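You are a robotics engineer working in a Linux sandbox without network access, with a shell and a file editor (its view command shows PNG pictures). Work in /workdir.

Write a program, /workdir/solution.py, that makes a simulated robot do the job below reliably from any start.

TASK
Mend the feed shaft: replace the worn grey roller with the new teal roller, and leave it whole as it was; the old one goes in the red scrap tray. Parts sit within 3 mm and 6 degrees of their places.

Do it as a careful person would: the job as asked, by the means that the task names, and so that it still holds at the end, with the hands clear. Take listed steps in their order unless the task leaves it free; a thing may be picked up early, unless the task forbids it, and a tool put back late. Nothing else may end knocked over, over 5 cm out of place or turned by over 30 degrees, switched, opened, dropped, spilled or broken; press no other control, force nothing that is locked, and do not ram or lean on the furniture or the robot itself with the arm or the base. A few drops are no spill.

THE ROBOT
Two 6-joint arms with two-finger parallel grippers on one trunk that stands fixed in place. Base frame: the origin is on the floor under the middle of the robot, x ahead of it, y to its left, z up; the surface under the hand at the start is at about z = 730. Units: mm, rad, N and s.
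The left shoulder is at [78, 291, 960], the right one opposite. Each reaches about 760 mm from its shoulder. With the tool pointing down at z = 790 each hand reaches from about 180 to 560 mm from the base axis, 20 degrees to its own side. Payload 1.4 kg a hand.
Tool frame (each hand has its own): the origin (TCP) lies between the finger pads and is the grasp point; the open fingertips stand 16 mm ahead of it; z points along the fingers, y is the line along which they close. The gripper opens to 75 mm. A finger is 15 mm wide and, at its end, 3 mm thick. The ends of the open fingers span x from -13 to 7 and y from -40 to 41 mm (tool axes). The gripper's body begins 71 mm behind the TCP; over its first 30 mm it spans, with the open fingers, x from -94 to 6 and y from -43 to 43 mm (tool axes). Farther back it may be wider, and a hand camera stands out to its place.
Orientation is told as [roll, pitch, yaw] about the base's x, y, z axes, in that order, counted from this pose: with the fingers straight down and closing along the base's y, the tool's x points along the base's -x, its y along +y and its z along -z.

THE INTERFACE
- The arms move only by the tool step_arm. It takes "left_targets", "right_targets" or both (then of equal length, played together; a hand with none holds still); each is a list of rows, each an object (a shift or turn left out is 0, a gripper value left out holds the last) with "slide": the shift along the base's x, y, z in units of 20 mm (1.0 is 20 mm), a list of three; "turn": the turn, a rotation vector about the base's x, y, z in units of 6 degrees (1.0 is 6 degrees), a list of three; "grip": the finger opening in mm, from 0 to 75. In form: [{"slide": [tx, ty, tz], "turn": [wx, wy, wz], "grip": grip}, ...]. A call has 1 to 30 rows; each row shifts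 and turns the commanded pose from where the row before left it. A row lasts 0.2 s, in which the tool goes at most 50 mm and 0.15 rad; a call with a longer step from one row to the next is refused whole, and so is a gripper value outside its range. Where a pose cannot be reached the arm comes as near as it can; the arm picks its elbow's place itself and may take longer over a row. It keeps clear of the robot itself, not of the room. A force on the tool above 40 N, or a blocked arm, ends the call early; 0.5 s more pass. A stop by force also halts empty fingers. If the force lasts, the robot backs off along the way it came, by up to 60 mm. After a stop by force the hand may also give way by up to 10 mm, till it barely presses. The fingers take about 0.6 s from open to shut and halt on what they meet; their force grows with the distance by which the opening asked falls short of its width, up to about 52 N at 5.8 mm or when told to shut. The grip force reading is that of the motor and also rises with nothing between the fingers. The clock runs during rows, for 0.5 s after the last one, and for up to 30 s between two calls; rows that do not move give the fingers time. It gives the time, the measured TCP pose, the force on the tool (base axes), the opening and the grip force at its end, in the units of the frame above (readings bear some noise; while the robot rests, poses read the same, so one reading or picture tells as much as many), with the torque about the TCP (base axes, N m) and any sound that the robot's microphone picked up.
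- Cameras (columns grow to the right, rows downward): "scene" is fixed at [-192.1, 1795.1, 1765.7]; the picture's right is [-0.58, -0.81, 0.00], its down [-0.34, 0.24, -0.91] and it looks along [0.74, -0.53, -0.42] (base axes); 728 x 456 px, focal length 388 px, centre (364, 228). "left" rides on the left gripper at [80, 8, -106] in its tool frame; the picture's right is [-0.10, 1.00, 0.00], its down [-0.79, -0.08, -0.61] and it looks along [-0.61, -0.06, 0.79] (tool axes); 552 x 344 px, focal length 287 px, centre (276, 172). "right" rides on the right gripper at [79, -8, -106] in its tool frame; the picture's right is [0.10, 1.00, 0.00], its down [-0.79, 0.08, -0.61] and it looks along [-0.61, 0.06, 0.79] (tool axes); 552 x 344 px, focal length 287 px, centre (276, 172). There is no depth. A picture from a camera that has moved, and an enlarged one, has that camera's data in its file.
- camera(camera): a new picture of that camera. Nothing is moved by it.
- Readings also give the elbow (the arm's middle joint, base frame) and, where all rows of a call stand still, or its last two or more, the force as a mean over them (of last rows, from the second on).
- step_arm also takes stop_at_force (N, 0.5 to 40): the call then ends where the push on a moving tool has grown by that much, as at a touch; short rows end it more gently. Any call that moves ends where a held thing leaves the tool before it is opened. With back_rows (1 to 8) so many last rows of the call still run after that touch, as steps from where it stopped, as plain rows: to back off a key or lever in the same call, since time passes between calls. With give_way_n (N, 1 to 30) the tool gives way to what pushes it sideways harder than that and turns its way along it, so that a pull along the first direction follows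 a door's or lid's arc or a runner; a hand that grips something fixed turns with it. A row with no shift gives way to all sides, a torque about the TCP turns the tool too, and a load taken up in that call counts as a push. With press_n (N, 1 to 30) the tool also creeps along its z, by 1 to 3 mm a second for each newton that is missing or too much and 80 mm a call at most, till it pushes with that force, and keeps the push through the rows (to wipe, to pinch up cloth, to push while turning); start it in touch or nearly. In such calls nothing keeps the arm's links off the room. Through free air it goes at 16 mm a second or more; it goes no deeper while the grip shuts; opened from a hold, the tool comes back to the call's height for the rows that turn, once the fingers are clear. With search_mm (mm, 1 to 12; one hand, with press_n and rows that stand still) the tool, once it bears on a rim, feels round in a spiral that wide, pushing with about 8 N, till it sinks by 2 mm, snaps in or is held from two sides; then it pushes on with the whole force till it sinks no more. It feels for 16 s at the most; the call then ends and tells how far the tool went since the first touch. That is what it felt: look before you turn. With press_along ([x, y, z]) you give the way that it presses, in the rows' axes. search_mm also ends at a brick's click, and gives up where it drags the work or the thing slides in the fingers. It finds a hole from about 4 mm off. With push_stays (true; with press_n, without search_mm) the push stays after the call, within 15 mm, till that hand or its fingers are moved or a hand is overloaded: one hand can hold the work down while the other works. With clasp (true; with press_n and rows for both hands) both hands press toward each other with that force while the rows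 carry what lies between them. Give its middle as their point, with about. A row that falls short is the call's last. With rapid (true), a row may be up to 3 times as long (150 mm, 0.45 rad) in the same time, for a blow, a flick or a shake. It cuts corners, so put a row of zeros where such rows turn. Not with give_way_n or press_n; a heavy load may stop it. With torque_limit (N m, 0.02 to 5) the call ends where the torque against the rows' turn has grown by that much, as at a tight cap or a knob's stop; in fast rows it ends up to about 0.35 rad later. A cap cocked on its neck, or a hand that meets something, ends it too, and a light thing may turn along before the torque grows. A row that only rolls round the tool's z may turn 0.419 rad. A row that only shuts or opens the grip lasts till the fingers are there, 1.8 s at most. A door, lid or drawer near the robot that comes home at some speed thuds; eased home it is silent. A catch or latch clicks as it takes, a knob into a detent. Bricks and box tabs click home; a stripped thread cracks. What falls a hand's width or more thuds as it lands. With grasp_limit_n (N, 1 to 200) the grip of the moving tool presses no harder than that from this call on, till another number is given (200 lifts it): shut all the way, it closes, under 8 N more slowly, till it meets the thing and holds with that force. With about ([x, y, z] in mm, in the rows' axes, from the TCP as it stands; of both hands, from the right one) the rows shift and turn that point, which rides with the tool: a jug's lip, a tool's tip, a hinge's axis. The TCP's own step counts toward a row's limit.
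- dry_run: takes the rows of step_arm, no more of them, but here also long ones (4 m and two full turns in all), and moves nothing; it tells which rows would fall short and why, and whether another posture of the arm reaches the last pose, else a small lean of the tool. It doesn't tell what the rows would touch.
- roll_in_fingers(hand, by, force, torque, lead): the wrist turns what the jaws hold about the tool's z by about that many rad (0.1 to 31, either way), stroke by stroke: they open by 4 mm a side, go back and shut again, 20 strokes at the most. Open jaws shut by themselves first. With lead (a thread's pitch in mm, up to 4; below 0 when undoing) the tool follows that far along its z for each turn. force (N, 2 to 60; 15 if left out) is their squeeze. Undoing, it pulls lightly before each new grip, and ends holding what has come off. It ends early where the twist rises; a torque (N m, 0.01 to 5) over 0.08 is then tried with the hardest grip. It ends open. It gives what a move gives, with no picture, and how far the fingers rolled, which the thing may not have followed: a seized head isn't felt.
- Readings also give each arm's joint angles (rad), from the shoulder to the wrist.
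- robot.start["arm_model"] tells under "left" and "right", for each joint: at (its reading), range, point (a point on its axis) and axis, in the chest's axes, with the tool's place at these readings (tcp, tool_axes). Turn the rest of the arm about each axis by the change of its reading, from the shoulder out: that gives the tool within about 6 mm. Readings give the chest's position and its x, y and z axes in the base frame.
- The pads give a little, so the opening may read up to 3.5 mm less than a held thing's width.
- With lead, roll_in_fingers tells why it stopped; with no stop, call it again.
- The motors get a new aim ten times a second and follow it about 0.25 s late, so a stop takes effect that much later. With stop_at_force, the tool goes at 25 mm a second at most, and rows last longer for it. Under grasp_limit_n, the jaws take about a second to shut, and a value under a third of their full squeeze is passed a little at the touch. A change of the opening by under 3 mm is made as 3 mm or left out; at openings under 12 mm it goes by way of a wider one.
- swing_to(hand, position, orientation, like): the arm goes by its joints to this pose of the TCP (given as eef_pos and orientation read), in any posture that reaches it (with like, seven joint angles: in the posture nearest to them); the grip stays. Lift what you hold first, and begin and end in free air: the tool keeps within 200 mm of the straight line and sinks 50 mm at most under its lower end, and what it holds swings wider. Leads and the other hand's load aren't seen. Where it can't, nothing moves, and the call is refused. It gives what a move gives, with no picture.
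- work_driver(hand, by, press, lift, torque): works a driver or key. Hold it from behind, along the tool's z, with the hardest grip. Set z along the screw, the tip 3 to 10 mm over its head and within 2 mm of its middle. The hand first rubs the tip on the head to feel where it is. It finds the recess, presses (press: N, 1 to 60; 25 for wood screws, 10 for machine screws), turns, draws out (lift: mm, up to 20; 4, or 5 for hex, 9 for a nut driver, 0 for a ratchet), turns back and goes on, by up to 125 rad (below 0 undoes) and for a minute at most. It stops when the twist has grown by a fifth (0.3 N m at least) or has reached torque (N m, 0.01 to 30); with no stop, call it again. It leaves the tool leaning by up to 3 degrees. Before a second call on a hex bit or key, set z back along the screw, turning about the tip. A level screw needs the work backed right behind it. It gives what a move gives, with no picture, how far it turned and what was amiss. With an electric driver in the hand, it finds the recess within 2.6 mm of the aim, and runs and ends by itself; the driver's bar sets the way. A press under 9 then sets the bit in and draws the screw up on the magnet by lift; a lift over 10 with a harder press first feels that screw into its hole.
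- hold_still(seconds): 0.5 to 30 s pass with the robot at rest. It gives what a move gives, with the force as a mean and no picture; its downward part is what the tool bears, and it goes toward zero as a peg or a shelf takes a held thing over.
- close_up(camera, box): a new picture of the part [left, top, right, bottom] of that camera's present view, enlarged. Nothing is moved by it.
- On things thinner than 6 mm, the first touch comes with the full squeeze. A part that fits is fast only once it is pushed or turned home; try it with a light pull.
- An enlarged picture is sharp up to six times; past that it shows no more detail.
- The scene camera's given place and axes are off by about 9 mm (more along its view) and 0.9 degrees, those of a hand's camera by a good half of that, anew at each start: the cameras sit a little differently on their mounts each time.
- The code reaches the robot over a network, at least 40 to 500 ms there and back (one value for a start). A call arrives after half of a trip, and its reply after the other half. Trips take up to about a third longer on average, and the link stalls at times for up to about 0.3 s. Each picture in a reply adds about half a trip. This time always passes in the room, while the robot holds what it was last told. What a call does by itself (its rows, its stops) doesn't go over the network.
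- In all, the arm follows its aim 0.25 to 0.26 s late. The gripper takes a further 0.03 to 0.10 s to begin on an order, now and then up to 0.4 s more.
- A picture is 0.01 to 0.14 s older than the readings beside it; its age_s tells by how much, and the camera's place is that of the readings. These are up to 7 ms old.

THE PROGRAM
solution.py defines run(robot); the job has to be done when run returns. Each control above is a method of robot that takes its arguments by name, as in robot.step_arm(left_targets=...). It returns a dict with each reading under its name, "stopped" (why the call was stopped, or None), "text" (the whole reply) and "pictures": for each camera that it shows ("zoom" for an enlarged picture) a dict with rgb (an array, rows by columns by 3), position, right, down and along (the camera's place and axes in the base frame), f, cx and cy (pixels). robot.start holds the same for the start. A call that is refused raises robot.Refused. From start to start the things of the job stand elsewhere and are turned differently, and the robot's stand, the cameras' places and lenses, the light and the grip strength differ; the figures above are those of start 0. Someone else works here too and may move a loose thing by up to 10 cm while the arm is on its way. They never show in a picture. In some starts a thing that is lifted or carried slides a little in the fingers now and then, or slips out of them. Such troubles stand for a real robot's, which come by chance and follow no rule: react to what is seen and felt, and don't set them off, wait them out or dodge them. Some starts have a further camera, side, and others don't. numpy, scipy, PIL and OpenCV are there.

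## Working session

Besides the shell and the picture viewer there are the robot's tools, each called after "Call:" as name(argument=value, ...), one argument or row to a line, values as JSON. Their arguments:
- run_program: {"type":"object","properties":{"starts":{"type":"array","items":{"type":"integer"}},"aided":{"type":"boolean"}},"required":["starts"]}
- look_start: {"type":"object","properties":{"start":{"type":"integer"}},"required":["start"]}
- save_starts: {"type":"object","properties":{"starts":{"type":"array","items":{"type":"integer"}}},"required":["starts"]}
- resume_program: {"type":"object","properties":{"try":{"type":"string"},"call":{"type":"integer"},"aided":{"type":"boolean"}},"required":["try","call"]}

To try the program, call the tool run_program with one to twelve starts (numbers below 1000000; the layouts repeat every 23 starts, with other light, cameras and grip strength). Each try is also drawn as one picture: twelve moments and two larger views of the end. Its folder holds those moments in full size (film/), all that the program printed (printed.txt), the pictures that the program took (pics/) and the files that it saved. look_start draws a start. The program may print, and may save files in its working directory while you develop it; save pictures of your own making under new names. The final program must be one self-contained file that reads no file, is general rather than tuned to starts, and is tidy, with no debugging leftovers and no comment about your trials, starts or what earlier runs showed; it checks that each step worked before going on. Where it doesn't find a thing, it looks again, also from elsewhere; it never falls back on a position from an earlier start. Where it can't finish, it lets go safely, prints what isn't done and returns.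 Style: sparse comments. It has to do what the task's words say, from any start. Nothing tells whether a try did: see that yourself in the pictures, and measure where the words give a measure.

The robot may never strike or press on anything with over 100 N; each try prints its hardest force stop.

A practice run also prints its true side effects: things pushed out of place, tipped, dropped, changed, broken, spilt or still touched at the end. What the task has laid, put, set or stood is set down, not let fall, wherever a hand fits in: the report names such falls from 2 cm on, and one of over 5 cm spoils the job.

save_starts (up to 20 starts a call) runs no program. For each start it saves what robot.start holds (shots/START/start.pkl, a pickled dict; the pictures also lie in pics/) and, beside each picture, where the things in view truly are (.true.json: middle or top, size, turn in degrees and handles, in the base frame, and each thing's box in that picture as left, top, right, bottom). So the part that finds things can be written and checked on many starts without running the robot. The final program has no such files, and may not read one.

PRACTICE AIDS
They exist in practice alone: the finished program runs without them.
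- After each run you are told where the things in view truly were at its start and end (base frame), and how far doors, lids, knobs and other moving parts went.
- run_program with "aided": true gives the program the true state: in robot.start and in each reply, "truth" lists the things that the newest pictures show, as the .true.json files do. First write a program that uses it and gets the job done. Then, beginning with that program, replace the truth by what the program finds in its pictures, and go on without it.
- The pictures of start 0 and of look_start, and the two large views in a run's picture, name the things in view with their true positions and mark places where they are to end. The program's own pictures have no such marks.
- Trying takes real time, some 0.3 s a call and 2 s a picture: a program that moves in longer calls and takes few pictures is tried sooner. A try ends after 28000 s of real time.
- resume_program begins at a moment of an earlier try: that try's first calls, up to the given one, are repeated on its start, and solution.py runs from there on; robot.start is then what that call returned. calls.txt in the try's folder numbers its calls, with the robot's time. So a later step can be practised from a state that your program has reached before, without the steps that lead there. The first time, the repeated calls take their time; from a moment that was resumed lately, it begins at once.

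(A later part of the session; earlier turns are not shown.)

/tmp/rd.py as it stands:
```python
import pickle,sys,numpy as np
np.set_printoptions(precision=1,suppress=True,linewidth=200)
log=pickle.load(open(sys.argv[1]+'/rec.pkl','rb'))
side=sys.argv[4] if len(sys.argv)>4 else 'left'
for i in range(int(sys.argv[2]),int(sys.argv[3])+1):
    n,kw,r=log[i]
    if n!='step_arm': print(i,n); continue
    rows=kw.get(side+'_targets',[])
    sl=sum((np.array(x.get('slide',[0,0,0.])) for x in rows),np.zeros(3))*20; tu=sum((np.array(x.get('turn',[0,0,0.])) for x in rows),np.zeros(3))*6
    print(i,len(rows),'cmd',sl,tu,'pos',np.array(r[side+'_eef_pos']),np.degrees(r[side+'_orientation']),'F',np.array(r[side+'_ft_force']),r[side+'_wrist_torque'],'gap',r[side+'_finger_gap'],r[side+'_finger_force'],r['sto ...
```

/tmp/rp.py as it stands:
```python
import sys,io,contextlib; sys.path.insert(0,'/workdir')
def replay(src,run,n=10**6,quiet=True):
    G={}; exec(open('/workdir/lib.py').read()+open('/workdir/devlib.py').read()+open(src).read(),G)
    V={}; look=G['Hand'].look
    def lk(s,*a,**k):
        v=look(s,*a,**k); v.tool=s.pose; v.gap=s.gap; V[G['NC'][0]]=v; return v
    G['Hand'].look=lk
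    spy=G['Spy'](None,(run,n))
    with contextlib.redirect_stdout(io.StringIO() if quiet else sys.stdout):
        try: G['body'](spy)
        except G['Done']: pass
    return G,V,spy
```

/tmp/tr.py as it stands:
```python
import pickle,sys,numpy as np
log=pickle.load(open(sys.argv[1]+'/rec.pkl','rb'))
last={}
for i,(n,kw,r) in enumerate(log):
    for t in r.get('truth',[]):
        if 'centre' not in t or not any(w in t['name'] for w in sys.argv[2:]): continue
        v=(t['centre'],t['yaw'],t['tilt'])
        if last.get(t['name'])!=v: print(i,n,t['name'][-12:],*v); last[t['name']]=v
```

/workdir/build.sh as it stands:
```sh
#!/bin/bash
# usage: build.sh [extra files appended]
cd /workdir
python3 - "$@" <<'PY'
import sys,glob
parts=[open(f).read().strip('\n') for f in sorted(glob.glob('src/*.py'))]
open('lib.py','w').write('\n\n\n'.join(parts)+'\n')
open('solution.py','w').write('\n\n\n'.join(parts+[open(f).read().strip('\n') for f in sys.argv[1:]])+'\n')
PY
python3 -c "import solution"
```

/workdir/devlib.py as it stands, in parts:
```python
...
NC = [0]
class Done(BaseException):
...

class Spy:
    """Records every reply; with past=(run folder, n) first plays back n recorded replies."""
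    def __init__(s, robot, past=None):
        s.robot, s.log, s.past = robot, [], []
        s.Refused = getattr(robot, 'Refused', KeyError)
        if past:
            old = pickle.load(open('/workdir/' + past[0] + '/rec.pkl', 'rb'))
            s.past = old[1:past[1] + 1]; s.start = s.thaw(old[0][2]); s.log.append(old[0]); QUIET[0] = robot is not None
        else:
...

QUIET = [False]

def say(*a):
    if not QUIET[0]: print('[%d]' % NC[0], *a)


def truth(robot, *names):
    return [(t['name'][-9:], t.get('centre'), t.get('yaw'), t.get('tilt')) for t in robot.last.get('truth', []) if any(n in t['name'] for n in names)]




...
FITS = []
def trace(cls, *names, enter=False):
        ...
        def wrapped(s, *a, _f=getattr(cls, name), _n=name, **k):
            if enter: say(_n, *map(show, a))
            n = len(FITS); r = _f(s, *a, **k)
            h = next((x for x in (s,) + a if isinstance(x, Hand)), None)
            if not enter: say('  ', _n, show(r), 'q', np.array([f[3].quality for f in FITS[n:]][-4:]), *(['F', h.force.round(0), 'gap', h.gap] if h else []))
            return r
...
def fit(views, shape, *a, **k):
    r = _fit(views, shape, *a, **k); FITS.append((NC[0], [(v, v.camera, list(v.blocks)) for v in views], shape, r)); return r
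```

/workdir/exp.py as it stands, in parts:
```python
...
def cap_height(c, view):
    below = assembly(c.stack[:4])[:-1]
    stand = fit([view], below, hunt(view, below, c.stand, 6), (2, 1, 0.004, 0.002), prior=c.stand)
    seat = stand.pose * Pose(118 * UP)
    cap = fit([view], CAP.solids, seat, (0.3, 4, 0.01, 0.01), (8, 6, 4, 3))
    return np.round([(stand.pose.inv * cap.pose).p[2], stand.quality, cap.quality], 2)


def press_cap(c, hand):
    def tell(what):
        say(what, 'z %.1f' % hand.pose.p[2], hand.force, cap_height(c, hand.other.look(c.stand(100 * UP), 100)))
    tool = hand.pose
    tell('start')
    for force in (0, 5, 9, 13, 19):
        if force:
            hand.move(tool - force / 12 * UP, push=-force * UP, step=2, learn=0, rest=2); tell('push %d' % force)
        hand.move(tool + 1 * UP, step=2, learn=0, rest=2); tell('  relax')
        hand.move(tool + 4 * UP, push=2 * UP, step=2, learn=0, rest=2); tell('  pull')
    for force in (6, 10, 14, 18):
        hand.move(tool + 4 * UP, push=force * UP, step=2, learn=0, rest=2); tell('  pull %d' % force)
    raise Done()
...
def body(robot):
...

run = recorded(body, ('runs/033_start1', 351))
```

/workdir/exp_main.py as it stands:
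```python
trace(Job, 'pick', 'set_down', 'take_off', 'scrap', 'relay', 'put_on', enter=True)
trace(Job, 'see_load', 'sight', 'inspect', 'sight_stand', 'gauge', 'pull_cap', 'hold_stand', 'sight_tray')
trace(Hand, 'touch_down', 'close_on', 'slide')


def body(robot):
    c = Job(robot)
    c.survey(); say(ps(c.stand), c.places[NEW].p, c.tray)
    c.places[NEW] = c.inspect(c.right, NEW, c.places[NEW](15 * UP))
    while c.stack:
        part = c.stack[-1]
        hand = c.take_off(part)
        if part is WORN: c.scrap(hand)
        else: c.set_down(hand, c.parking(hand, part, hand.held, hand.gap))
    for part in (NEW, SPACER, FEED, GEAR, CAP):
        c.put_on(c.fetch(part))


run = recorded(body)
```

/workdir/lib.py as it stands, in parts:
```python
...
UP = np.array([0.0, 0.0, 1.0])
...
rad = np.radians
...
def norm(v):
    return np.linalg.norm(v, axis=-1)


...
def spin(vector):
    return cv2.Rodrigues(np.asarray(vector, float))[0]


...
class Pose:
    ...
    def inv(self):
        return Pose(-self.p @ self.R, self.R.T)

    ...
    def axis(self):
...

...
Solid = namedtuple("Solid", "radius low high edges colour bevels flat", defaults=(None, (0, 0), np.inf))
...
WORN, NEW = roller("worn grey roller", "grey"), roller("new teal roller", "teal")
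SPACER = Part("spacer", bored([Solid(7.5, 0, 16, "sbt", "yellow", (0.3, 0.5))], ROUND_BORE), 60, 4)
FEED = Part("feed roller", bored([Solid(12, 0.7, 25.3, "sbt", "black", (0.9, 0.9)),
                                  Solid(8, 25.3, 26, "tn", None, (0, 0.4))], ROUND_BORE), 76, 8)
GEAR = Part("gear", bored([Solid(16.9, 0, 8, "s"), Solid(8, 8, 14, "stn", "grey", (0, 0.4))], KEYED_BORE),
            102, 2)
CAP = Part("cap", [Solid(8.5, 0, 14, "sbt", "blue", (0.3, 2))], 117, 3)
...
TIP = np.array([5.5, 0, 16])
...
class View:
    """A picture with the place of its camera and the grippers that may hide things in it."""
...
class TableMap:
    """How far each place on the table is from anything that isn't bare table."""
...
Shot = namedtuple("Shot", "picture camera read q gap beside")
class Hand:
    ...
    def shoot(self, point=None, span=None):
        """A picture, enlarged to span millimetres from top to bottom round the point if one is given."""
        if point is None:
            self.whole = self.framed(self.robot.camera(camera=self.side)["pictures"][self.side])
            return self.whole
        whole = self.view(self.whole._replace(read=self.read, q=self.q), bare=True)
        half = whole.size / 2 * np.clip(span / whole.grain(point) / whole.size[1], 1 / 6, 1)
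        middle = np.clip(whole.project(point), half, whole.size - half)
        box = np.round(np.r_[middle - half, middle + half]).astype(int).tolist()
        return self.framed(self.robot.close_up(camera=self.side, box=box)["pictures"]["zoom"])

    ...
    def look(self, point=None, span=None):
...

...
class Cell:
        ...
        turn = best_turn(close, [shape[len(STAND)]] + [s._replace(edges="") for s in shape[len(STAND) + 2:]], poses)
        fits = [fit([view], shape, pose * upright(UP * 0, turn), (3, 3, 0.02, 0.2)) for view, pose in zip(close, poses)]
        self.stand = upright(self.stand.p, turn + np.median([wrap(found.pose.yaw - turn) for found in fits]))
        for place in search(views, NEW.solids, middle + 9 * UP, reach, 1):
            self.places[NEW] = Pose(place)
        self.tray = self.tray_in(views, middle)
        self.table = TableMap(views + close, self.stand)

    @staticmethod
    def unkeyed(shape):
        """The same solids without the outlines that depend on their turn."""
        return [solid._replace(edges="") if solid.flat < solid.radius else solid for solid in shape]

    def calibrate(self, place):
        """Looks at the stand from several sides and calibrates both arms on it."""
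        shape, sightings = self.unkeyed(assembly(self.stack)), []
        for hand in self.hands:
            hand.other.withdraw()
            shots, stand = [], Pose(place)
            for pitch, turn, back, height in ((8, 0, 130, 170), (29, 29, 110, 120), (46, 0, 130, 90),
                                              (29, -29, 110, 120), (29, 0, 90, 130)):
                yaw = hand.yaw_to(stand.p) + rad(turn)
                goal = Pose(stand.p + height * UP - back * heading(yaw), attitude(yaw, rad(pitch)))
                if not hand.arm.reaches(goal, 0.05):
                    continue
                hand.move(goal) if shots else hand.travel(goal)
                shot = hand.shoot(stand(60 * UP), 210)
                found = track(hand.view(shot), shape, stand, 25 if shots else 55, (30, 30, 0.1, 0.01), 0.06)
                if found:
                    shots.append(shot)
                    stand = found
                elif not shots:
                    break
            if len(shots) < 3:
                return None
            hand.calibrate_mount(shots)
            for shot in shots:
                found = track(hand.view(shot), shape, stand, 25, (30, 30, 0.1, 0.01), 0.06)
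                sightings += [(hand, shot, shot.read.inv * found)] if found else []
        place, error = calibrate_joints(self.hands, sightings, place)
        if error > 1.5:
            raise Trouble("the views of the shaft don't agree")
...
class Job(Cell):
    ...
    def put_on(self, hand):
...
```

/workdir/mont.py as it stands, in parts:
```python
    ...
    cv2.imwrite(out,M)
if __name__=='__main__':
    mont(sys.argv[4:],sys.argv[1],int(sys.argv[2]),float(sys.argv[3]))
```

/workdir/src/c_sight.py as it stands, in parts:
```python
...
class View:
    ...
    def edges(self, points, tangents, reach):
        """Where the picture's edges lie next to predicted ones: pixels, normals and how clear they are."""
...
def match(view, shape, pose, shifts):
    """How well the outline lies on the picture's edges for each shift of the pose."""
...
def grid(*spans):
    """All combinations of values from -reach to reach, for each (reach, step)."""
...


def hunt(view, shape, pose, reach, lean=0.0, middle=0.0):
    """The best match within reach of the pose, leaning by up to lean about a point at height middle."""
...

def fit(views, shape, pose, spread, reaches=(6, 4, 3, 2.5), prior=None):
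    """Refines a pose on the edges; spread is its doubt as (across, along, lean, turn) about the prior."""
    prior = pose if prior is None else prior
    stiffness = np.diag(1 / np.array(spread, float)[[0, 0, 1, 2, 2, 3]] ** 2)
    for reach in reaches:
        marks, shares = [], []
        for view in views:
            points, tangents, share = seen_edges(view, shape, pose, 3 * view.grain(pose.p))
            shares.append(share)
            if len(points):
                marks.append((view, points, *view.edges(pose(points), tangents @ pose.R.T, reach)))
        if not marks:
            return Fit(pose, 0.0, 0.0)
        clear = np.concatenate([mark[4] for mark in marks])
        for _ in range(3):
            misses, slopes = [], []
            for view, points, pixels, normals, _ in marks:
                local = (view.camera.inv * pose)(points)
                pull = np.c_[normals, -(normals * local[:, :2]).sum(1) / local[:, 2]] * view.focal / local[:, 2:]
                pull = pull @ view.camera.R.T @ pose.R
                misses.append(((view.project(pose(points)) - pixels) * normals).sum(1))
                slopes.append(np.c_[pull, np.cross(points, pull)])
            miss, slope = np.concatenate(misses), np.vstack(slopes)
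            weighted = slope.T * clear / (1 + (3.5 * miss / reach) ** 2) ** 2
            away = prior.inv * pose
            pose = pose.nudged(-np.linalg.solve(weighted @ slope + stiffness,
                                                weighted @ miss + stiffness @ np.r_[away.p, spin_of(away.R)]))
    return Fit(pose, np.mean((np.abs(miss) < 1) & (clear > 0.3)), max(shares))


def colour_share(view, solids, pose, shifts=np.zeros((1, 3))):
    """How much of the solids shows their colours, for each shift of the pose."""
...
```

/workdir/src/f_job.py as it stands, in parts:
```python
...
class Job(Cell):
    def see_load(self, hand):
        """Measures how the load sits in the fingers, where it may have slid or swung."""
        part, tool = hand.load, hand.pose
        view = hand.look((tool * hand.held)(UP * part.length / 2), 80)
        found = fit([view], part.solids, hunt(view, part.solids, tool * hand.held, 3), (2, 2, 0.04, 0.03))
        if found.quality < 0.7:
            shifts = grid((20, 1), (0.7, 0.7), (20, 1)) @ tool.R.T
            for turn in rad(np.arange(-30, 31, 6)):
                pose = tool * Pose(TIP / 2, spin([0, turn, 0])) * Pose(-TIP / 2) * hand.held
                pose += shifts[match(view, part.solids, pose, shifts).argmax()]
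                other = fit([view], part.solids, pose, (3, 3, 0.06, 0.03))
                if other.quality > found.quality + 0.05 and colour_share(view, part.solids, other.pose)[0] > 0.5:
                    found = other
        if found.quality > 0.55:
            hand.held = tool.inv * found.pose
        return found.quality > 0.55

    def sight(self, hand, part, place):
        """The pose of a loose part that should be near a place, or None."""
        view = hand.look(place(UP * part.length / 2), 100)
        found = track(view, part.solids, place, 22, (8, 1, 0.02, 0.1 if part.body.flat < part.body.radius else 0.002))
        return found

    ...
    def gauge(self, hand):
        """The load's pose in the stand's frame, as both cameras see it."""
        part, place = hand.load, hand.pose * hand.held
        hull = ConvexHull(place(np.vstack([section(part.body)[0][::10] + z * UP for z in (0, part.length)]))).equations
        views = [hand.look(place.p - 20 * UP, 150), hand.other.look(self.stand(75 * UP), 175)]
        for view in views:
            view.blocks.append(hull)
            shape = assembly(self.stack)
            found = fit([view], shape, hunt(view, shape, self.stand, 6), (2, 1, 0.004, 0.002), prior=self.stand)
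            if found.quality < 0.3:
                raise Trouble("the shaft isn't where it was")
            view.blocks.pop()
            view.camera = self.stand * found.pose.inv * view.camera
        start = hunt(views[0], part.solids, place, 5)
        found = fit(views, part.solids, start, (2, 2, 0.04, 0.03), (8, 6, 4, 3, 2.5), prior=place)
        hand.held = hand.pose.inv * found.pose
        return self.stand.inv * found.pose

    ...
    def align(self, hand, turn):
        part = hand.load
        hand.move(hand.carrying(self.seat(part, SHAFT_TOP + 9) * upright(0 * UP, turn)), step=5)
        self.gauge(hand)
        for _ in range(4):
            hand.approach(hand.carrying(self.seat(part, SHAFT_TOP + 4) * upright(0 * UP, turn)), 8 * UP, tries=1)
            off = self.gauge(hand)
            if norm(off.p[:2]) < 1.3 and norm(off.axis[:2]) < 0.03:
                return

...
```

Call:
resume_program(
  try="033_start1",
  call=351,
  aided=true,
)

```text
start 1: the program ran to its end; ended at 662 s after 37 calls; force stops 0; side effects: fs cap is still touched; picture: runs/034_start1/film.png
truly, at the start (base frame, mm): feed shaft stand middle [480.0, 20.0, 792.0], turned -81.0 degrees; new teal roller middle [491.0, -262.0, 754.0], turned -4.0 degrees; drive gear middle [480.0, 20.0, 839.0], turned -81.0 degrees; retaining cap middle [480.0, 20.0, 854.0], turned -81.0 degrees; worn grey roller middle [484.0, 20.0, 775.0], turned -81.0 degrees; scrap top [521.0, 194.0, 734.0], turned -125.0 degrees; red scrap tray middle [521.0, 194.0, 746.0], turned -125.0 degrees; roller board middle [546.0, -271.0, 734.0], turned -97.0 degrees
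truly, at the end (base frame, mm): feed shaft stand middle [482.0, 21.0, 792.0], turned -79.0 degrees; bronze bush middle [482.0, 21.0, 755.0], turned -80.0 degrees; new teal roller middle [485.0, 21.0, 775.0], turned -80.0 degrees; shaft spacer middle [482.0, 21.0, 798.0], turned -80.0 degrees; feed roller middle [482.0, 21.0, 819.0], turned -80.0 degrees; drive gear middle [482.0, 20.0, 839.0], turned -82.0 degrees; retaining cap middle [501.0, 6.0, 878.0], turned -83.0 degrees; worn grey roller middle [520.0, 200.0, 749.0], turned -10.0 degrees; scrap top [522.0, 194.0, 734.0], turned -125.0 degrees; red scrap tray middle [522.0, 194.0, 746.0], turned -125.0 degrees; feed shaft leaflet middle [779.0, 92.0, 863.0], turned -97.0 degrees; roller board middle [546.0, -271.0, 734.0], turned -97.0 degrees
==== live from 351
[351]    gauge <[ -0.07  -0.02 118.73] tilt [ 1.05 -0.15] yaw 0.1> q [0.88 0.8  0.77] F [-6.  5.  6.] gap 15.7
[352] start z 868.8 [-6.1  5.   5.6] [118.77   0.73   0.8 ]
[354]   relax z 868.9 [-4.7  3.3  7.4] [118.71   0.78   0.8 ]
[356]   pull z 870.9 [-2.9  2.2  1.3] [116.33   0.72   0.62]
[358] push 5 z 867.3 [-5.2  5.1 11.8] [118.11   0.75   0.84]
[360]   relax z 868.9 [-5.4  3.   6.4] [118.81   0.72   0.77]
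[362]   pull z 870.9 [-2.   2.5  0.7] [116.38   0.71   0.62]
[364] push 9 z 866.2 [-2.8  3.8 15.9] [117.76   0.76   0.82]
[366]   relax z 869.7 [-1.1  2.5  6.9] [118.82   0.72   0.84]
[368]   pull z 871.0 [ 2.1 -0.5  3.6] [116.38   0.71   0.62]
[370] push 13 z 864.7 [-0.3  3.  20. ] [117.35   0.76   0.82]
[372]   relax z 868.2 [-4.6  2.9  2.8] [117.53   0.71   0.78]
[374]   pull z 871.1 [ 1.  -0.4  1.4] [116.37   0.73   0.65]
[376] push 19 z 861.2 [-2.7  4.6 26.3] [117.34   0.77   0.82]
[378]   relax z 868.3 [-5.2  2.7  1.6] [117.51   0.73   0.79]
[380]   pull z 871.5 [-3.8  2.9 -1.2] [116.34   0.75   0.58]
[382]   pull 6 z 873.5 [-0.9  1.2 -1.6] [116.37   0.74   0.64]
[384]   pull 10 z 881.0 [ 0.8  0.3 -0.6] [116.48   0.76   0.24]
[386]   pull 14 z 887.4 [ 4.3 -2.8  1. ] [116.45   0.79   0.2 ]
[388]   pull 18 z 893.1 [ 3.1 -2.1  0. ] [116.43   0.78   0.21]
[388] END Done() ['put_on', 'press_cap']
```

```bash
cd /workdir && python3 /tmp/tr.py runs/034_start1 cap | tail -22; python3 /tmp/rd.py runs/034_start1 351 388 left | grep -v close_up | cut -c1-170; cat > /tmp/pics.py <<'E'
import pickle,sys,numpy as np,cv2
log=pickle.load(open(sys.argv[1]+'/rec.pkl','rb'))
cols=int(sys.argv[2]); crop=float(sys.argv[3]); ims=[]
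for c in sys.argv[4:]:
    p=list(log[int(c)][2]['pictures'].values())[0]
    im=cv2.imdecode(np.frombuffer(p['rgb'],'u1'),1)[...,::-1]
    h,w=im.shape[:2]; m=int(w*(1-crop)/2); im=(255*(im[:,m:w-m]/255.)**.75).astype('u1').copy()
    cv2.putText(im,c,(3,14),0,.5,(0,255,255)); ims.append(im)
h=max(i.shape[0] for i in ims); w=max(i.shape[1] for i in ims)
M=np.zeros(((len(ims)+cols-1)//cols*h,cols*w,3),'u1')
for k,i in enumerate(ims): M[k//cols*h:k//cols*h+i.shape[0],k%cols*w:k%cols*w+i.shape[1]]=i
cv2.imwrite('/workdir/v/a.png',M)
E
python3 /tmp/pics.py runs/034_start1 6 0.36 352 356 370 372 374 382
```

```text
341 step_arm etaining cap [484.0, 21.0, 871.0] -83.0 6
342 step_arm etaining cap [483.0, 22.0, 863.0] -83.0 6
345 step_arm etaining cap [483.0, 19.0, 872.0] -83.0 9
346 step_arm etaining cap [481.0, 21.0, 865.0] -83.0 9
349 step_arm etaining cap [482.0, 21.0, 855.0] -82.0 9
352 close_up etaining cap [483.0, 21.0, 855.0] -82.0 9
355 step_arm etaining cap [483.0, 21.0, 856.0] -82.0 9
357 step_arm etaining cap [483.0, 21.0, 855.0] -82.0 9
359 step_arm etaining cap [483.0, 21.0, 855.0] -82.0 10
361 step_arm etaining cap [483.0, 21.0, 856.0] -82.0 9
363 step_arm etaining cap [483.0, 21.0, 854.0] -82.0 9
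365 step_arm etaining cap [483.0, 21.0, 855.0] -82.0 9
367 step_arm etaining cap [483.0, 21.0, 856.0] -82.0 9
369 step_arm etaining cap [483.0, 21.0, 854.0] -82.0 9
371 step_arm etaining cap [483.0, 21.0, 854.0] -82.0 10
373 step_arm etaining cap [483.0, 21.0, 856.0] -82.0 10
375 step_arm etaining cap [483.0, 21.0, 854.0] -82.0 10
379 step_arm etaining cap [483.0, 21.0, 856.0] -82.0 10
381 step_arm etaining cap [483.0, 21.0, 857.0] -82.0 10
383 step_arm etaining cap [492.0, 15.0, 866.0] -83.0 9
385 step_arm etaining cap [498.0, 10.0, 872.0] -83.0 8
387 step_arm etaining cap [501.0, 6.0, 878.0] -83.0 9
353 3 cmd [-0.  0.  1.] [-0.  0. -0.] pos [479.7  19.3 873.4] [ -9.  -29.7 -39.4] F [-4.7  3.3  7.4] [0.0, -0.08, -0.04] gap 15.7 60.0 
355 6 cmd [ 1.8 -1.6  5.9] [-0.5 -0.5 -0. ] pos [479.7  19.4 875.4] [ -8.8 -29.6 -39.5] F [-2.9  2.2  1.3] [0.0, -0.05, -0.02] gap 15.7 59.7 
357 11 cmd [ -6.5   5.6 -14.2] [1.6 1.8 0.1] pos [479.6  20.  871.7] [ -8.9 -29.3 -39.4] F [-5.2  5.1 11.8] [0.06, -0.09, 0.02] gap 15.7 60.3 
359 8 cmd [ 4.7 -4.1  8.4] [-1.2 -1.3 -0.1] pos [479.7  19.4 873.3] [ -9.2 -29.5 -39.3] F [-5.4  3.   6.4] [0.0, -0.06, 0.02] gap 15.7 60.0 
361 6 cmd [ 1.8 -1.6  5.8] [-0.5 -0.5 -0. ] pos [479.7  19.1 875.4] [ -8.9 -29.6 -39.5] F [-2.   2.5  0.7] [0.01, -0.05, 0.0] gap 15.7 60.1 
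363 15 cmd [-10.3   8.8 -19.8] [2.5 2.9 0.2] pos [479.1  20.  870.6] [ -8.9 -29.5 -39.6] F [-2.8  3.8 15.9] [0.02, 0.03, -0.03] gap 15.7 59.4 
365 11 cmd [ 8.5 -7.2 14. ] [-2.1 -2.3 -0.2] pos [479.2  19.1 874.2] [ -8.9 -29.8 -39.6] F [-1.1  2.5  6.9] [0.02, -0.02, 0.0] gap 15.7 60.5 
367 6 cmd [ 1.8 -1.5  5.8] [-0.5 -0.5 -0. ] pos [479.9  19.3 875.5] [ -8.7 -29.7 -39.6] F [ 2.1 -0.5  3.6] [0.06, 0.01, 0.03] gap 15.7 59.7 
369 18 cmd [-14.2  12.1 -25.4] [3.5 3.9 0.3] pos [478.6  20.5 869.2] [ -9.1 -29.8 -39.5] F [-0.3  3.  20. ] [0.02, 0.04, 0.05] gap 15.7 59.8 
371 15 cmd [ 12.4 -10.5  19.6] [-3.  -3.4 -0.2] pos [480.1  20.2 872.6] [ -9.  -29.7 -39.5] F [-4.6  2.9  2.8] [-0.01, -0.02, -0.03] gap 15.7 59.6 
373 6 cmd [ 1.8 -1.5  5.8] [-0.5 -0.5 -0. ] pos [479.9  19.5 875.5] [ -8.9 -29.6 -39.6] F [ 1.  -0.4  1.4] [0.03, 0.01, 0.01] gap 15.7 60.1 
375 24 cmd [-20.1  17.  -33.5] [4.9 5.5 0.3] pos [476.8  21.2 865.4] [ -9.6 -28.8 -39.5] F [-2.7  4.6 26.3] [-0.06, 0.06, 0.01] gap 15.7 59.5 
377 21 cmd [ 18.4 -15.5  27.7] [-4.4 -4.9 -0.3] pos [480.1  19.8 872.7] [ -9.1 -29.7 -39.8] F [-5.2  2.7  1.6] [-0.03, -0.01, 0.05] gap 15.7 59.8 
379 6 cmd [ 1.8 -1.6  5.8] [-0.5 -0.5 -0. ] pos [480.2  19.7 875.9] [ -9.1 -29.5 -39.8] F [-3.8  2.9 -1.2] [-0.02, -0.01, -0.03] gap 15.7 59.9 
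381 6 cmd [ 3.5 -3.1  5.8] [-0.9 -1.  -0.1] pos [480.9  19.5 878. ] [ -8.9 -30.1 -39.8] F [-0.9  1.2 -1.6] [-0.01, -0.03, -0.03] gap 15.7 60.0 
383 6 cmd [ 3.6 -3.1  5.9] [-0.9 -1.1 -0.1] pos [490.   15.2 886. ] [ -8.6 -32.5 -40.1] F [ 0.8  0.3 -0.6] [0.04, 0.03, 0.0] gap 15.7 59.8 
385 6 cmd [ 3.3 -3.   6. ] [-0.9 -1.  -0.1] pos [494.    9.1 892.8] [ -8.4 -34.3 -40.6] F [ 4.3 -2.8  1. ] [0.03, 0.0, 0.02] gap 15.7 60.0 
387 6 cmd [ 3.4 -3.   6.2] [-0.9 -1.1 -0.1] pos [497.9   7.6 898.8] [ -8.5 -35.9 -40.6] F [ 3.1 -2.1  0. ] [0.05, 0.0, -0.01] gap 15.7 59.8 
```

View /workdir/v/a.png

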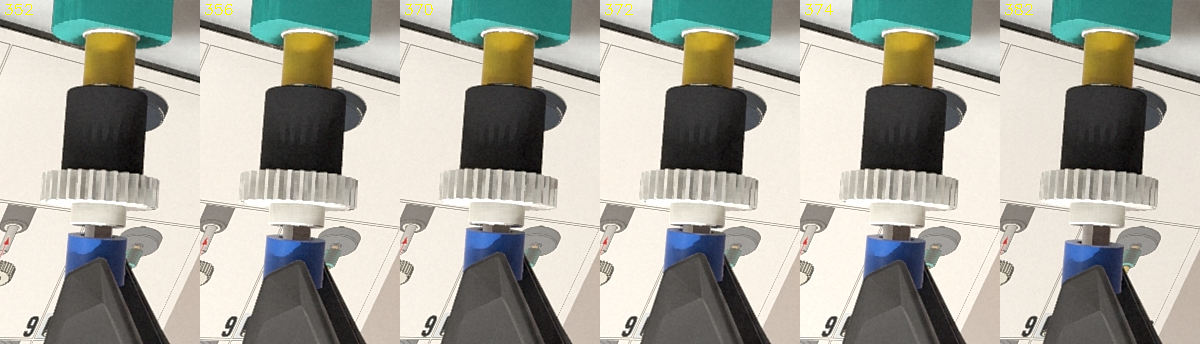

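```bash
cd /workdir
python3 /tmp/tr.py runs/033_start1 cap | sed -n 1,40p | cut -c1-70 | awk '{print $1,$5,$6,$7,$8,$9}' | paste - - - ; for n in gear spacer "feed roller" teal; do echo $n; python3 /tmp/tr.py runs/033_start1 "$n" | awk '{printf "%s:%s ", $1,$NF}'; echo; done; python3 rp.py runs/033_start1 329:0 332:2 348:2 184:0
```

```text
0 [480.0, 20.0, 854.0] -81.0 0	59 [480.0, 20.0, 854.0] -81.0 1	64 [479.0, 21.0, 854.0] -81.0 0
65 [479.0, 21.0, 854.0] -81.0 1	66 [501.0, 6.0, 883.0] -81.0 7	67 [479.0, 19.0, 891.0] -81.0 0
69 [479.0, 19.0, 892.0] -81.0 0	72 [394.0, -17.0, 767.0] -25.0 0	74 [398.0, -18.0, 745.0] -25.0 1
75 [397.0, -17.0, 742.0] -25.0 1	76 [399.0, -18.0, 737.0] -25.0 1	77 [399.0, -19.0, 737.0] -25.0 1
78 [399.0, -19.0, 737.0] -25.0 0	322 [399.0, -18.0, 737.0] -27.0 0	323 [397.0, -16.0, 775.0] -27.0 1
325 [483.0, 19.0, 879.0] -82.0 1	330 [484.0, 18.0, 867.0] -82.0 1	333 [485.0, 21.0, 874.0] -83.0 2
334 [483.0, 22.0, 867.0] -83.0 2	337 [483.0, 20.0, 871.0] -83.0 4	338 [482.0, 20.0, 864.0] -83.0 5
340 [482.0, 21.0, 864.0] -83.0 5	341 [484.0, 21.0, 871.0] -83.0 6	342 [483.0, 22.0, 863.0] -83.0 6
345 [483.0, 19.0, 872.0] -83.0 9	346 [481.0, 21.0, 865.0] -83.0 9	349 [482.0, 21.0, 855.0] -82.0 9
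352 [482.0, 21.0, 855.0] -82.0 10	355 [483.0, 21.0, 854.0] -82.0 10	
gear
0:0 64:1 66:0 68:0 88:0 89:0 90:0 91:1 92:0 94:0 95:0 290:0 291:0 293:3 295:3 298:3 301:3 302:3 305:0 349:0 355:0 361:0 
spacer
5:0 64:1 66:0 88:0 89:0 106:0 108:0 127:0 128:1 129:1 130:1 132:1 133:1 134:0 222:0 223:0 225:0 230:0 233:0 234:0 237:1 238:1 241:1 246:0 273:1 278:0 305:0 349:0 361:0 364:0 
feed roller
5:0 64:1 66:0 88:0 89:0 106:0 107:0 108:1 109:1 110:0 112:2 113:2 114:0 258:0 259:0 261:1 263:1 266:2 269:2 270:1 273:1 278:0 305:0 349:0 361:0 364:0 
teal
0:0 166:0 167:1 169:0 171:2 172:2 173:0 182:0 183:1 185:2 186:2 187:2 190:2 193:2 194:2 197:1 202:2 203:1 204:2 205:1 206:2 207:1 209:1 210:1 211:1 212:0 305:0 
329 [472.15  23.84 873.58] tilt [-1.32 -1.25] yaw -169.5 q 0.95 share 0.66
332 [474.6   21.57 858.25] tilt [-2.82 -2.35] yaw -169.6 q 0.88 share 0.83
348 [471.51  23.71 856.4 ] tilt [-0.39  0.14] yaw -170.4 q 0.60 share 0.75
184 [468.42 -99.01 766.97] tilt [2.3  1.56] yaw -147.8 q 0.65 share 0.80
```

View /workdir/v/a.png

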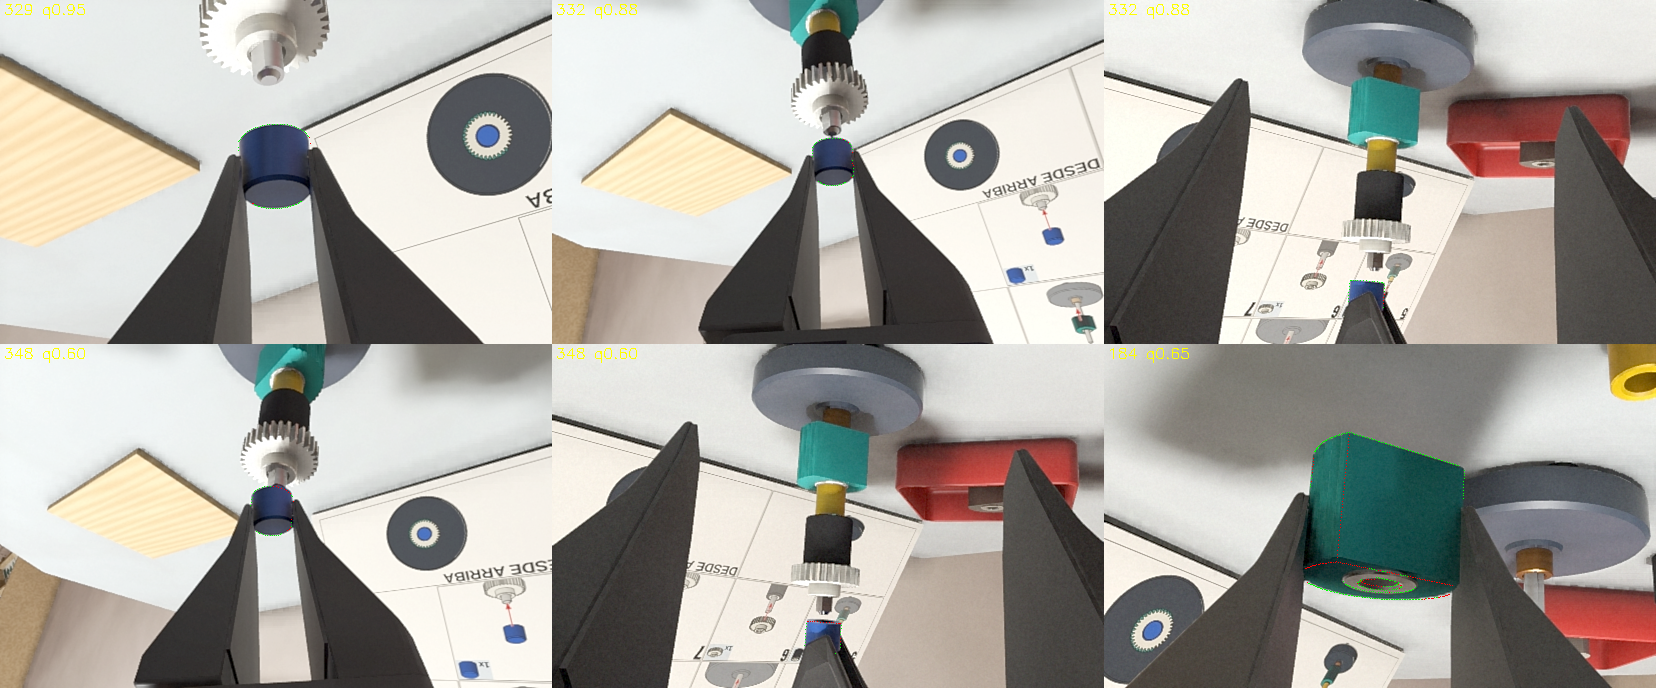

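```bash
cd /workdir && python3 - <<'E'
import re
s=open('src/c_sight.py').read()
s=s.replace('''def fit(views, shape, pose, spread, reaches=(6, 4, 3, 2.5), prior=None):
    """Refines a pose on the edges; spread is its doubt as (across, along, lean, turn) about the prior."""
    prior = pose if prior is None else prior
    stiffness = np.diag(1 / np.array(spread, float)[[0, 0, 1, 2, 2, 3]] ** 2)
''','''def fit(views, shape, pose, spread, reaches=(6, 4, 3, 2.5), prior=None, hinge=np.zeros(3)):
    """Refines a pose on the edges.

    spread is its doubt about the prior as (across, along, lean, turn); about the hinge it may swing freely.
    """
    prior = pose if prior is None else prior
    loose = np.r_[0, 0, 0, 0.15 * hinge @ prior.R]
    stiffness = np.linalg.inv(np.diag(np.array(spread, float)[[0, 0, 1, 2, 2, 3]] ** 2) + np.outer(loose, loose))
''')
open('src/c_sight.py','w').write(s)
s=open('src/f_job.py').read()
a=s.index('    def see_load'); b=s.index('    def sight(self')
s=s[:a]+'''    @staticmethod
    def fit_load(hand, views, start, reaches=(6, 4, 3, 2.5)):
        """The load may slide between the pads, and it is taken to have swung there only where that is plain."""
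        spread = (2, 2, 0.001, 0.03 if hand.load.body.flat < np.inf else 0.001)
        steady = fit(views, hand.load.solids, start, spread, reaches)
        swung = fit(views, hand.load.solids, steady.pose, spread, reaches, hinge=hand.pose.R[:, 1])
        plain = norm(swung.pose.axis - steady.pose.axis) > rad(3.5) and swung.quality > steady.quality + 0.04
        return swung if plain else steady

    def see_load(self, hand):
        """Measures how the load sits in the fingers."""
        part, tool = hand.load, hand.pose
        view = hand.look((tool * hand.held)(UP * part.length / 2), 80)
        found = self.fit_load(hand, [view], hunt(view, part.solids, tool * hand.held, 3))
        if found.quality < 0.7:
            shifts = grid((20, 1), (0.7, 0.7), (20, 1)) @ tool.R.T
            for turn in rad(sorted(range(-40, 41, 8), key=abs)):
                pose = tool * Pose(TIP / 2, spin([0, turn, 0])) * Pose(-TIP / 2) * hand.held
                other = self.fit_load(hand, [view], pose + shifts[match(view, part.solids, pose, shifts).argmax()])
                if other.quality > found.quality + 0.06 and colour_share(view, part.solids, other.pose)[0] > 0.5:
                    found = other
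        if found.quality > 0.5:
            hand.held = tool.inv * found.pose
        return found.quality > 0.5

'''+s[b:]
s=s.replace('''        start = hunt(views[0], part.solids, place, 5)
        found = fit(views, part.solids, start, (2, 2, 0.04, 0.03), (8, 6, 4, 3, 2.5), prior=place)
''','''        found = self.fit_load(hand, views, hunt(views[0], part.solids, place, 5), (8, 6, 4, 3, 2.5))
''')
s=s.replace("if norm(off.p[:2]) < 1.3 and norm(off.axis[:2]) < 0.03:","if norm(off.p[:2]) < 1.7 and norm(off.axis[:2]) < 0.035:")
open('src/f_job.py','w').write(s)
s=open('exp.py').read()
s=s.replace('''    seat = stand.pose * Pose(118 * UP)
    cap = fit([view], CAP.solids, seat, (0.3, 4, 0.01, 0.01), (8, 6, 4, 3))
    return np.round([(stand.pose.inv * cap.pose).p[2], stand.quality, cap.quality], 2)''','''    zs = np.arange(116.5, 126, .25)
    seat = stand.pose * Pose(UP * zs[match(view, CAP.solids, stand.pose, zs[:, None] * stand.pose.axis).argmax()])
    cap = fit([view], CAP.solids, seat, (0.3, 4, 0.01, 0.01), (3, 2.5))
    return np.round([(stand.pose.inv * cap.pose).p[2], stand.quality, cap.quality], 2)''')
s=s.replace("100)))\n    tool","100)), truth(hand.robot, 'cap')[0][1:])\n    tool")
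s=s.replace("for force in (0, 5, 9, 13, 19):","for force in (5, 9, 14, 20):").replace("for force in (6, 10, 14, 18):","for force in (5, 8):")
s=s.replace("'runs/033_start1', 351","'runs/033_start1', 324")
open('exp.py','w').write(s)
E
grep -n "def press_cap" -A 16 exp.py; ./build.sh devlib.py exp.py
```

```text
15:def press_cap(c, hand):
16-    def tell(what):
17-        say(what, 'z %.1f' % hand.pose.p[2], hand.force, cap_height(c, hand.other.look(c.stand(100 * UP), 100)), truth(hand.robot, 'cap')[0][1:])
18-    tool = hand.pose
19-    tell('start')
20-    for force in (5, 9, 14, 20):
21-        if force:
22-            hand.move(tool - force / 12 * UP, push=-force * UP, step=2, learn=0, rest=2); tell('push %d' % force)
23-        hand.move(tool + 1 * UP, step=2, learn=0, rest=2); tell('  relax')
24-        hand.move(tool + 4 * UP, push=2 * UP, step=2, learn=0, rest=2); tell('  pull')
25-    for force in (5, 8):
26-        hand.move(tool + 4 * UP, push=force * UP, step=2, learn=0, rest=2); tell('  pull %d' % force)
27-    raise Done()
28-Job.press_cap = press_cap
29-
30-
31-def body(robot):
```

```bash
cd /workdir && cp devlib.py devlib_old.py && cp rp.py rp_old.py && python3 - <<'E'
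s=open('devlib.py').read()
a=s.index('class Spy:'); b=s.index('QUIET = [False]')
s=s[:a]+'''PARTS = dict(WORN=WORN, NEW=NEW, SPACER=SPACER, FEED=FEED, GEAR=GEAR, CAP=CAP)


def dry(x):
    t = type(x).__name__
    if t == 'Pose': return ('@P', x.p, x.R)
    if t == 'Part': return ('@T', x.name)
    if t == 'Hand': return ('@H', x.side)
    if t == 'Solid': return ('@O', tuple(x))
    if t == 'TableMap': return ('@M', x.__dict__)
    if t == 'Shot': return ('@S', dry(list(x._replace(picture=dict(x.picture, rgb=None)))))
    if t == 'dict': return {dry(k): dry(v) for k, v in x.items()}
    if t in ('list', 'tuple', 'set'): return type(x)(dry(v) for v in x)
    return x


def wet(x, job=None):
    if type(x) is tuple and x and isinstance(x[0], str) and x[0][:1] == '@':
        if x[0] == '@P': return Pose(*x[1:])
        if x[0] == '@T': return next(p for p in PARTS.values() if p.name == x[1])
        if x[0] == '@H': return getattr(job, x[1])
        if x[0] == '@O': return Solid(*x[1])
        if x[0] == '@M': m = TableMap.__new__(TableMap); m.__dict__.update(x[1]); return m
        if x[0] == '@S':
            s = Shot(*wet(x[1])); s.picture['rgb'] = np.zeros((344, 552, 3), 'u1'); return s
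    if type(x) is dict: return {wet(k, job): wet(v, job) for k, v in x.items()}
    if type(x) in (list, tuple, set): return type(x)(wet(v, job) for v in x)
    return x


def state_of(c):
    return [dry({k: v for k, v in o.__dict__.items() if k not in ('robot', 'arm')}) for o in (c, c.left, c.right)]


class Spy:
    """Records every reply and state. past=(run, n): starts from that run's state after call n; robot None: replays the rest."""
    def __init__(s, robot, past=None):
        s.robot, s.states, s.past = robot, {}, []
        s.Refused = getattr(robot, 'Refused', KeyError)
        if past:
            old = pickle.load(open('/workdir/' + past[0] + '/rec.pkl', 'rb')); n = past[1]
            s.log = old[:n + 1]; s.start = s.thaw(old[0][2]); NC[0] = n
            if robot is None: s.past = old[n + 1:]
            s.job = c = Job(s); s.last = s.thaw(old[n][2])
            if n:
                s.states = {k: v for k, v in pickle.load(open('/workdir/' + past[0] + '/states.pkl', 'rb'))[0].items() if k <= n}
                for o, d in zip((c, c.left, c.right), s.states[n]): o.__dict__.update(wet(d, c))
        else:
            s.last = s.start = robot.start; s.log = [('start', {}, s.freeze(s.start))]; NC[0] = 0
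            s.job = Job(s)

    def freeze(s, r):
        return dict(r, pictures={k: dict(p, rgb=cv2.imencode('.png', p['rgb'])[1].tobytes()) for k, p in r.get('pictures', {}).items()})

    def thaw(s, r):
        return dict(r, pictures={k: dict(p, rgb=cv2.imdecode(np.frombuffer(p['rgb'], 'u1'), 1)) for k, p in r.get('pictures', {}).items()})

    def mark(s):
        s.states[NC[0]] = state_of(s.job)

    def save(s):
        pickle.dump(s.log, open('rec.pkl', 'wb'))
        pickle.dump((s.states, [(n, [(v.call, dry(c), b) for v, c, b in vs], dry(shape), dry(r.pose), r.quality, r.share)
                                for n, vs, shape, r in FITS if not callable(shape)]), open('states.pkl', 'wb'))

    def __getattr__(s, name):
        def call(**kw):
            while s.past and name in ('camera', 'close_up') and s.past[0][0] == 'step_arm':
                s.log.append(s.past.pop(0)); NC[0] += 1; print('  (replay skips a move)')
            if s.past and name == 'step_arm' and s.past[0][0] != name:
                print('  (replay drops a move)'); return s.thaw([x for x in s.log if x[0] == name][-1][2])
            if s.past:
                item = s.past.pop(0); r = s.thaw(item[2])
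            elif s.robot is None:
                raise Done()
            else:
                r = getattr(s.robot, name)(**kw); item = (name, kw, s.freeze(r))
            s.log.append(item); NC[0] += 1; s.last = r
            for p in r.get('pictures', {}).values(): p['call'] = NC[0]
            ex = [l for l in r['text'].split('\\n') if l and not l.startswith(('left_', 'right_', 'time_s', 'chest', 'left joints', 'right joints', 'head pan'))]
            if name not in ('camera', 'close_up') and (ex or r['stopped']):
                print('  !', NC[0], str(r['stopped'])[:18] if 'as was asked' in str(r['stopped']) else ' | '.join(ex).replace('; the commanded pose is now the measured one', '')[:220], [e for e in ex if 'heard' in e] if 'as was asked' in str(r['stopped']) else '')
            return r
        return call


def marking(cls, *names):
    for name in names:
        def wrapped(s, *a, _f=getattr(cls, name), **k):
            try: return _f(s, *a, **k)
            finally: (s if isinstance(s, Hand) else s.left).robot.mark()
        setattr(cls, name, wrapped)


marking(Hand, 'move', 'grip', 'close_on', 'feel_down', 'shoot')
_view_init = View.__init__


def view_init(s, picture, *a):
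    _view_init(s, picture, *a); s.call = picture.get('call')


View.__init__ = view_init


def recorded(body, past=None):
    def run(robot):
        spy = Spy(robot, past); t = time.process_time()
        try:
            body(spy.job)
        except (Done, Trouble) as e:
            import traceback; say('END', repr(e), [f.name for f in traceback.extract_tb(e.__traceback__) if f.name != 'wrapped'][2:])
        finally:
            spy.save(); say('cpu %.0f' % (time.process_time() - t))
    return run


'''+s[b:]
s=s.replace("            if enter: say(_n, *map(show, a))\n","            if enter: s.left.robot.mark(); say(_n, *map(show, a))\n")
s=s.replace("            h = next((x for x in (s,) + a","            (s if isinstance(s, Hand) else s.left).robot.mark()\n            h = next((x for x in (s,) + a")
open('devlib.py','w').write(s)
for f in ('exp.py','exp_main.py'):
    s=open(f).read().replace("def body(robot):\n    c = Job(robot)\n","def body(c):\n"); open(f,'w').write(s)
s=open('exp.py').read()
a=s.index('def body(c)'); b=s.index('run = rec')
open('exp.py','w').write(s[:a]+"def body(c):\n    c.put_on(c.left)\n\n\n"+s[b:])
E
cat > rp.py <<'E'
"""rp.py RUN call[:k,k|:b] ... [cN] [xS] : draws the fits that RUN made at those calls to v/a.png (N columns, crop share S)."""
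import sys,pickle,numpy as np
def namespace():
    G={}; exec(open('/workdir/lib.py').read()+'\n'+open('/workdir/devlib.py').read(),G); return G
def picture(G,log,call):
    p=list(log[call][2]['pictures'].values())[0]
    return dict(p,rgb=G['cv2'].imdecode(np.frombuffer(p['rgb'],'u1'),1),call=call)
if __name__=='__main__':
    G=namespace(); run=sys.argv[1]; log=pickle.load(open(run+'/rec.pkl','rb')); fits=pickle.load(open(run+'/states.pkl','rb'))[1]
    cols=next((int(a[1:]) for a in sys.argv[2:] if a[0]=='c'),3); crop=next((float(a[1:]) for a in sys.argv[2:] if a[0]=='x'),1); ims=[]
    for c in [a for a in sys.argv[2:] if a[0].isdigit()]:
        c,_,k=c.partition(':'); fs=[f for f in fits if f[0]==int(c)]
        fs=[max(fs,key=lambda f:f[4])] if k=='b' else [fs[int(x)] for x in k.split(',')] if k else fs
        for n,vs,shape,pose,q,share in fs:
            shape,pose=G['wet'](shape),G['wet'](pose)
            for call,cam,blocks in vs:
                im=G['overlay'](G['View'](picture(G,log,call),G['wet'](cam),blocks),shape,pose)
                m=int(im.shape[1]*(1-crop)/2); im=im[:,m:im.shape[1]-m].copy()
                G['cv2'].putText(im,'%d q%.2f'%(call,q),(3,14),0,.5,(0,255,255)); ims.append(im)
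            print(n,G['ps'](pose),'q %.2f share %.2f'%(q,share))
    G['sheet'](ims,'/workdir/v/a.png',min(cols,len(ims)))
E
./build.sh devlib.py exp.py && cat > /tmp/snap.py <<'E'
import sys,pickle,io,contextlib
sys.path.insert(0,'/workdir'); import rp
N=rp.namespace(); run=sys.argv[1]; n=int(sys.argv[2]); G={}; exec(open(run+'/solution.py').read(),G)
J=[]; init=G['Job'].__init__
def i2(s,r): init(s,r); J.append(s)
G['Job'].__init__=i2
put=G['Job'].put_on; states={}
def p2(s,h):
    states[G['NC'][0]]=N['state_of'](s); put(s,h)
G['Job'].put_on=p2
with contextlib.redirect_stdout(io.StringIO()):
    try: G['body'](G['Spy'](None,(run,n)))
    except G['Done']: pass
pickle.dump((states,[]),open(run+'/states.pkl','wb')); print(list(states))
E
time python3 /tmp/snap.py runs/033_start1 324
```

```text
[184, 224, 260, 292, 324]
real	1m5.981s
user	0m58.927s
sys	0m7.437s
```

Call:
resume_program(
  try="033_start1",
  call=324,
  aided=true,
)

```text
start 1: the program ran to its end; ended at 620 s after 52 calls; force stops 0; side effects: fs cap is still touched; picture: runs/035_start1/film.png
truly, at the start (base frame, mm): feed shaft stand middle [480.0, 20.0, 792.0], turned -81.0 degrees; new teal roller middle [491.0, -262.0, 754.0], turned -4.0 degrees; drive gear middle [480.0, 20.0, 839.0], turned -81.0 degrees; retaining cap middle [480.0, 20.0, 854.0], turned -81.0 degrees; worn grey roller middle [484.0, 20.0, 775.0], turned -81.0 degrees; scrap top [521.0, 194.0, 734.0], turned -125.0 degrees; red scrap tray middle [521.0, 194.0, 746.0], turned -125.0 degrees; roller board middle [546.0, -271.0, 734.0], turned -97.0 degrees
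truly, at the end (base frame, mm): feed shaft stand middle [482.0, 21.0, 792.0], turned -79.0 degrees; bronze bush middle [482.0, 21.0, 755.0], turned -80.0 degrees; new teal roller middle [486.0, 21.0, 775.0], turned -82.0 degrees; shaft spacer middle [482.0, 21.0, 798.0], turned -82.0 degrees; feed roller middle [482.0, 21.0, 819.0], turned -82.0 degrees; drive gear middle [482.0, 20.0, 839.0], turned -83.0 degrees; retaining cap middle [493.0, 13.0, 865.0], turned -83.0 degrees; worn grey roller middle [520.0, 200.0, 749.0], turned -10.0 degrees; scrap top [522.0, 194.0, 734.0], turned -125.0 degrees; red scrap tray middle [522.0, 194.0, 746.0], turned -125.0 degrees; feed shaft leaflet middle [779.0, 92.0, 863.0], turned -97.0 degrees; roller board middle [546.0, -271.0, 734.0], turned -97.0 degrees
[324] put_on L
[328]    sight_stand View q [0.79] F [ 0. -0.  2.] gap 74.9
[329]    see_load True q [0.95 0.95] F [-2.  1.  1.] gap 15.7
[332]    gauge <[ -1.44   3.14 129.54] tilt [0.44 0.95] yaw 0.2> q [0.82 0.79 0.88 0.89] F [-3.  2.  1.] gap 15.7
[336]    gauge <[  1.61  -2.16 125.6 ] tilt [0.05 1.3 ] yaw 0.1> q [0.84 0.77 0.72 0.72] F [ 3. -3.  0.] gap 15.7
[340]    gauge <[ -1.42   0.76 132.51] tilt [ 4.88 -5.61] yaw -0.1> q [0.74 0.8  0.75 0.79] F [-0. -0.  2.] gap 15.7
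[344]    gauge <[ -1.24  -0.61 127.19] tilt [ 0.22 -0.23] yaw -0.2> q [0.83 0.81 0.8  0.78] F [ 0. -0.  1.] gap 15.7
  ! 345 the left tool went since the first touch: [-1.1, 0.0, -3.4] 
[347]    gauge <[  0.27  -0.39 118.99] tilt [-3.64  3.73] yaw 0.3> q [0.87 0.81 0.72 0.81] F [ 2. -0. 10.] gap 15.7
[348] start z 870.3 [ 1.7 -0.4  9.7] [116.59   0.78   0.39] ([482.0, 21.0, 855.0], -82.0, 8)
[350] push 5 z 868.8 [-5.8  4.4 10.9] [116.19   0.76   0.57] ([482.0, 20.0, 855.0], -83.0, 8)
[352]   relax z 870.5 [ 1.4 -0.7  7.6] [116.65   0.75   0.39] ([482.0, 21.0, 856.0], -83.0, 8)
[354]   pull z 871.6 [-0.1  0.7  2.1] [116.59   0.78   0.44] ([482.0, 21.0, 856.0], -83.0, 8)
[356] push 9 z 866.9 [-4.9  3.  13.3] [116.23   0.75   0.54] ([482.0, 20.0, 854.0], -83.0, 8)
[358]   relax z 869.3 [ 0.6 -0.5  5.4] [116.32   0.75   0.48] ([482.0, 20.0, 854.0], -83.0, 8)
[360]   pull z 871.7 [-0.8  0.3  0.7] [116.26   0.77   0.5 ] ([482.0, 21.0, 856.0], -83.0, 8)
[362] push 14 z 865.3 [-2.1  1.7 22.5] [116.2    0.75   0.65] ([482.0, 20.0, 854.0], -83.0, 8)
[364]   relax z 869.2 [-4.9  3.6  2. ] [116.2    0.77   0.44] ([482.0, 20.0, 854.0], -83.0, 8)
[366]   pull z 870.2 [-3.1  1.2 -1.3] [116.18   0.76   0.45] ([482.0, 20.0, 854.0], -83.0, 8)
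[368] push 20 z 863.1 [-2.5  1.7 24.9] [116.18   0.75   0.6 ] ([482.0, 20.0, 854.0], -83.0, 8)
[370]   relax z 869.5 [-0.3  0.2  3.9] [116.19   0.77   0.43] ([482.0, 20.0, 854.0], -83.0, 8)
[372]   pull z 871.7 [-2.3  0.9 -0.2] [116.2    0.78   0.48] ([482.0, 21.0, 856.0], -83.0, 8)
[374]   pull 5 z 875.3 [-4.9  2.3 -0.2] [116.29   0.77   0.4 ] ([484.0, 19.0, 859.0], -83.0, 8)
[376]   pull 8 z 880.6 [ 3.  -2.9 -0.6] [116.39   0.75   0.31] ([493.0, 13.0, 865.0], -83.0, 5)
[376] END Done() ['put_on', 'press_cap']
[376] cpu 7
```

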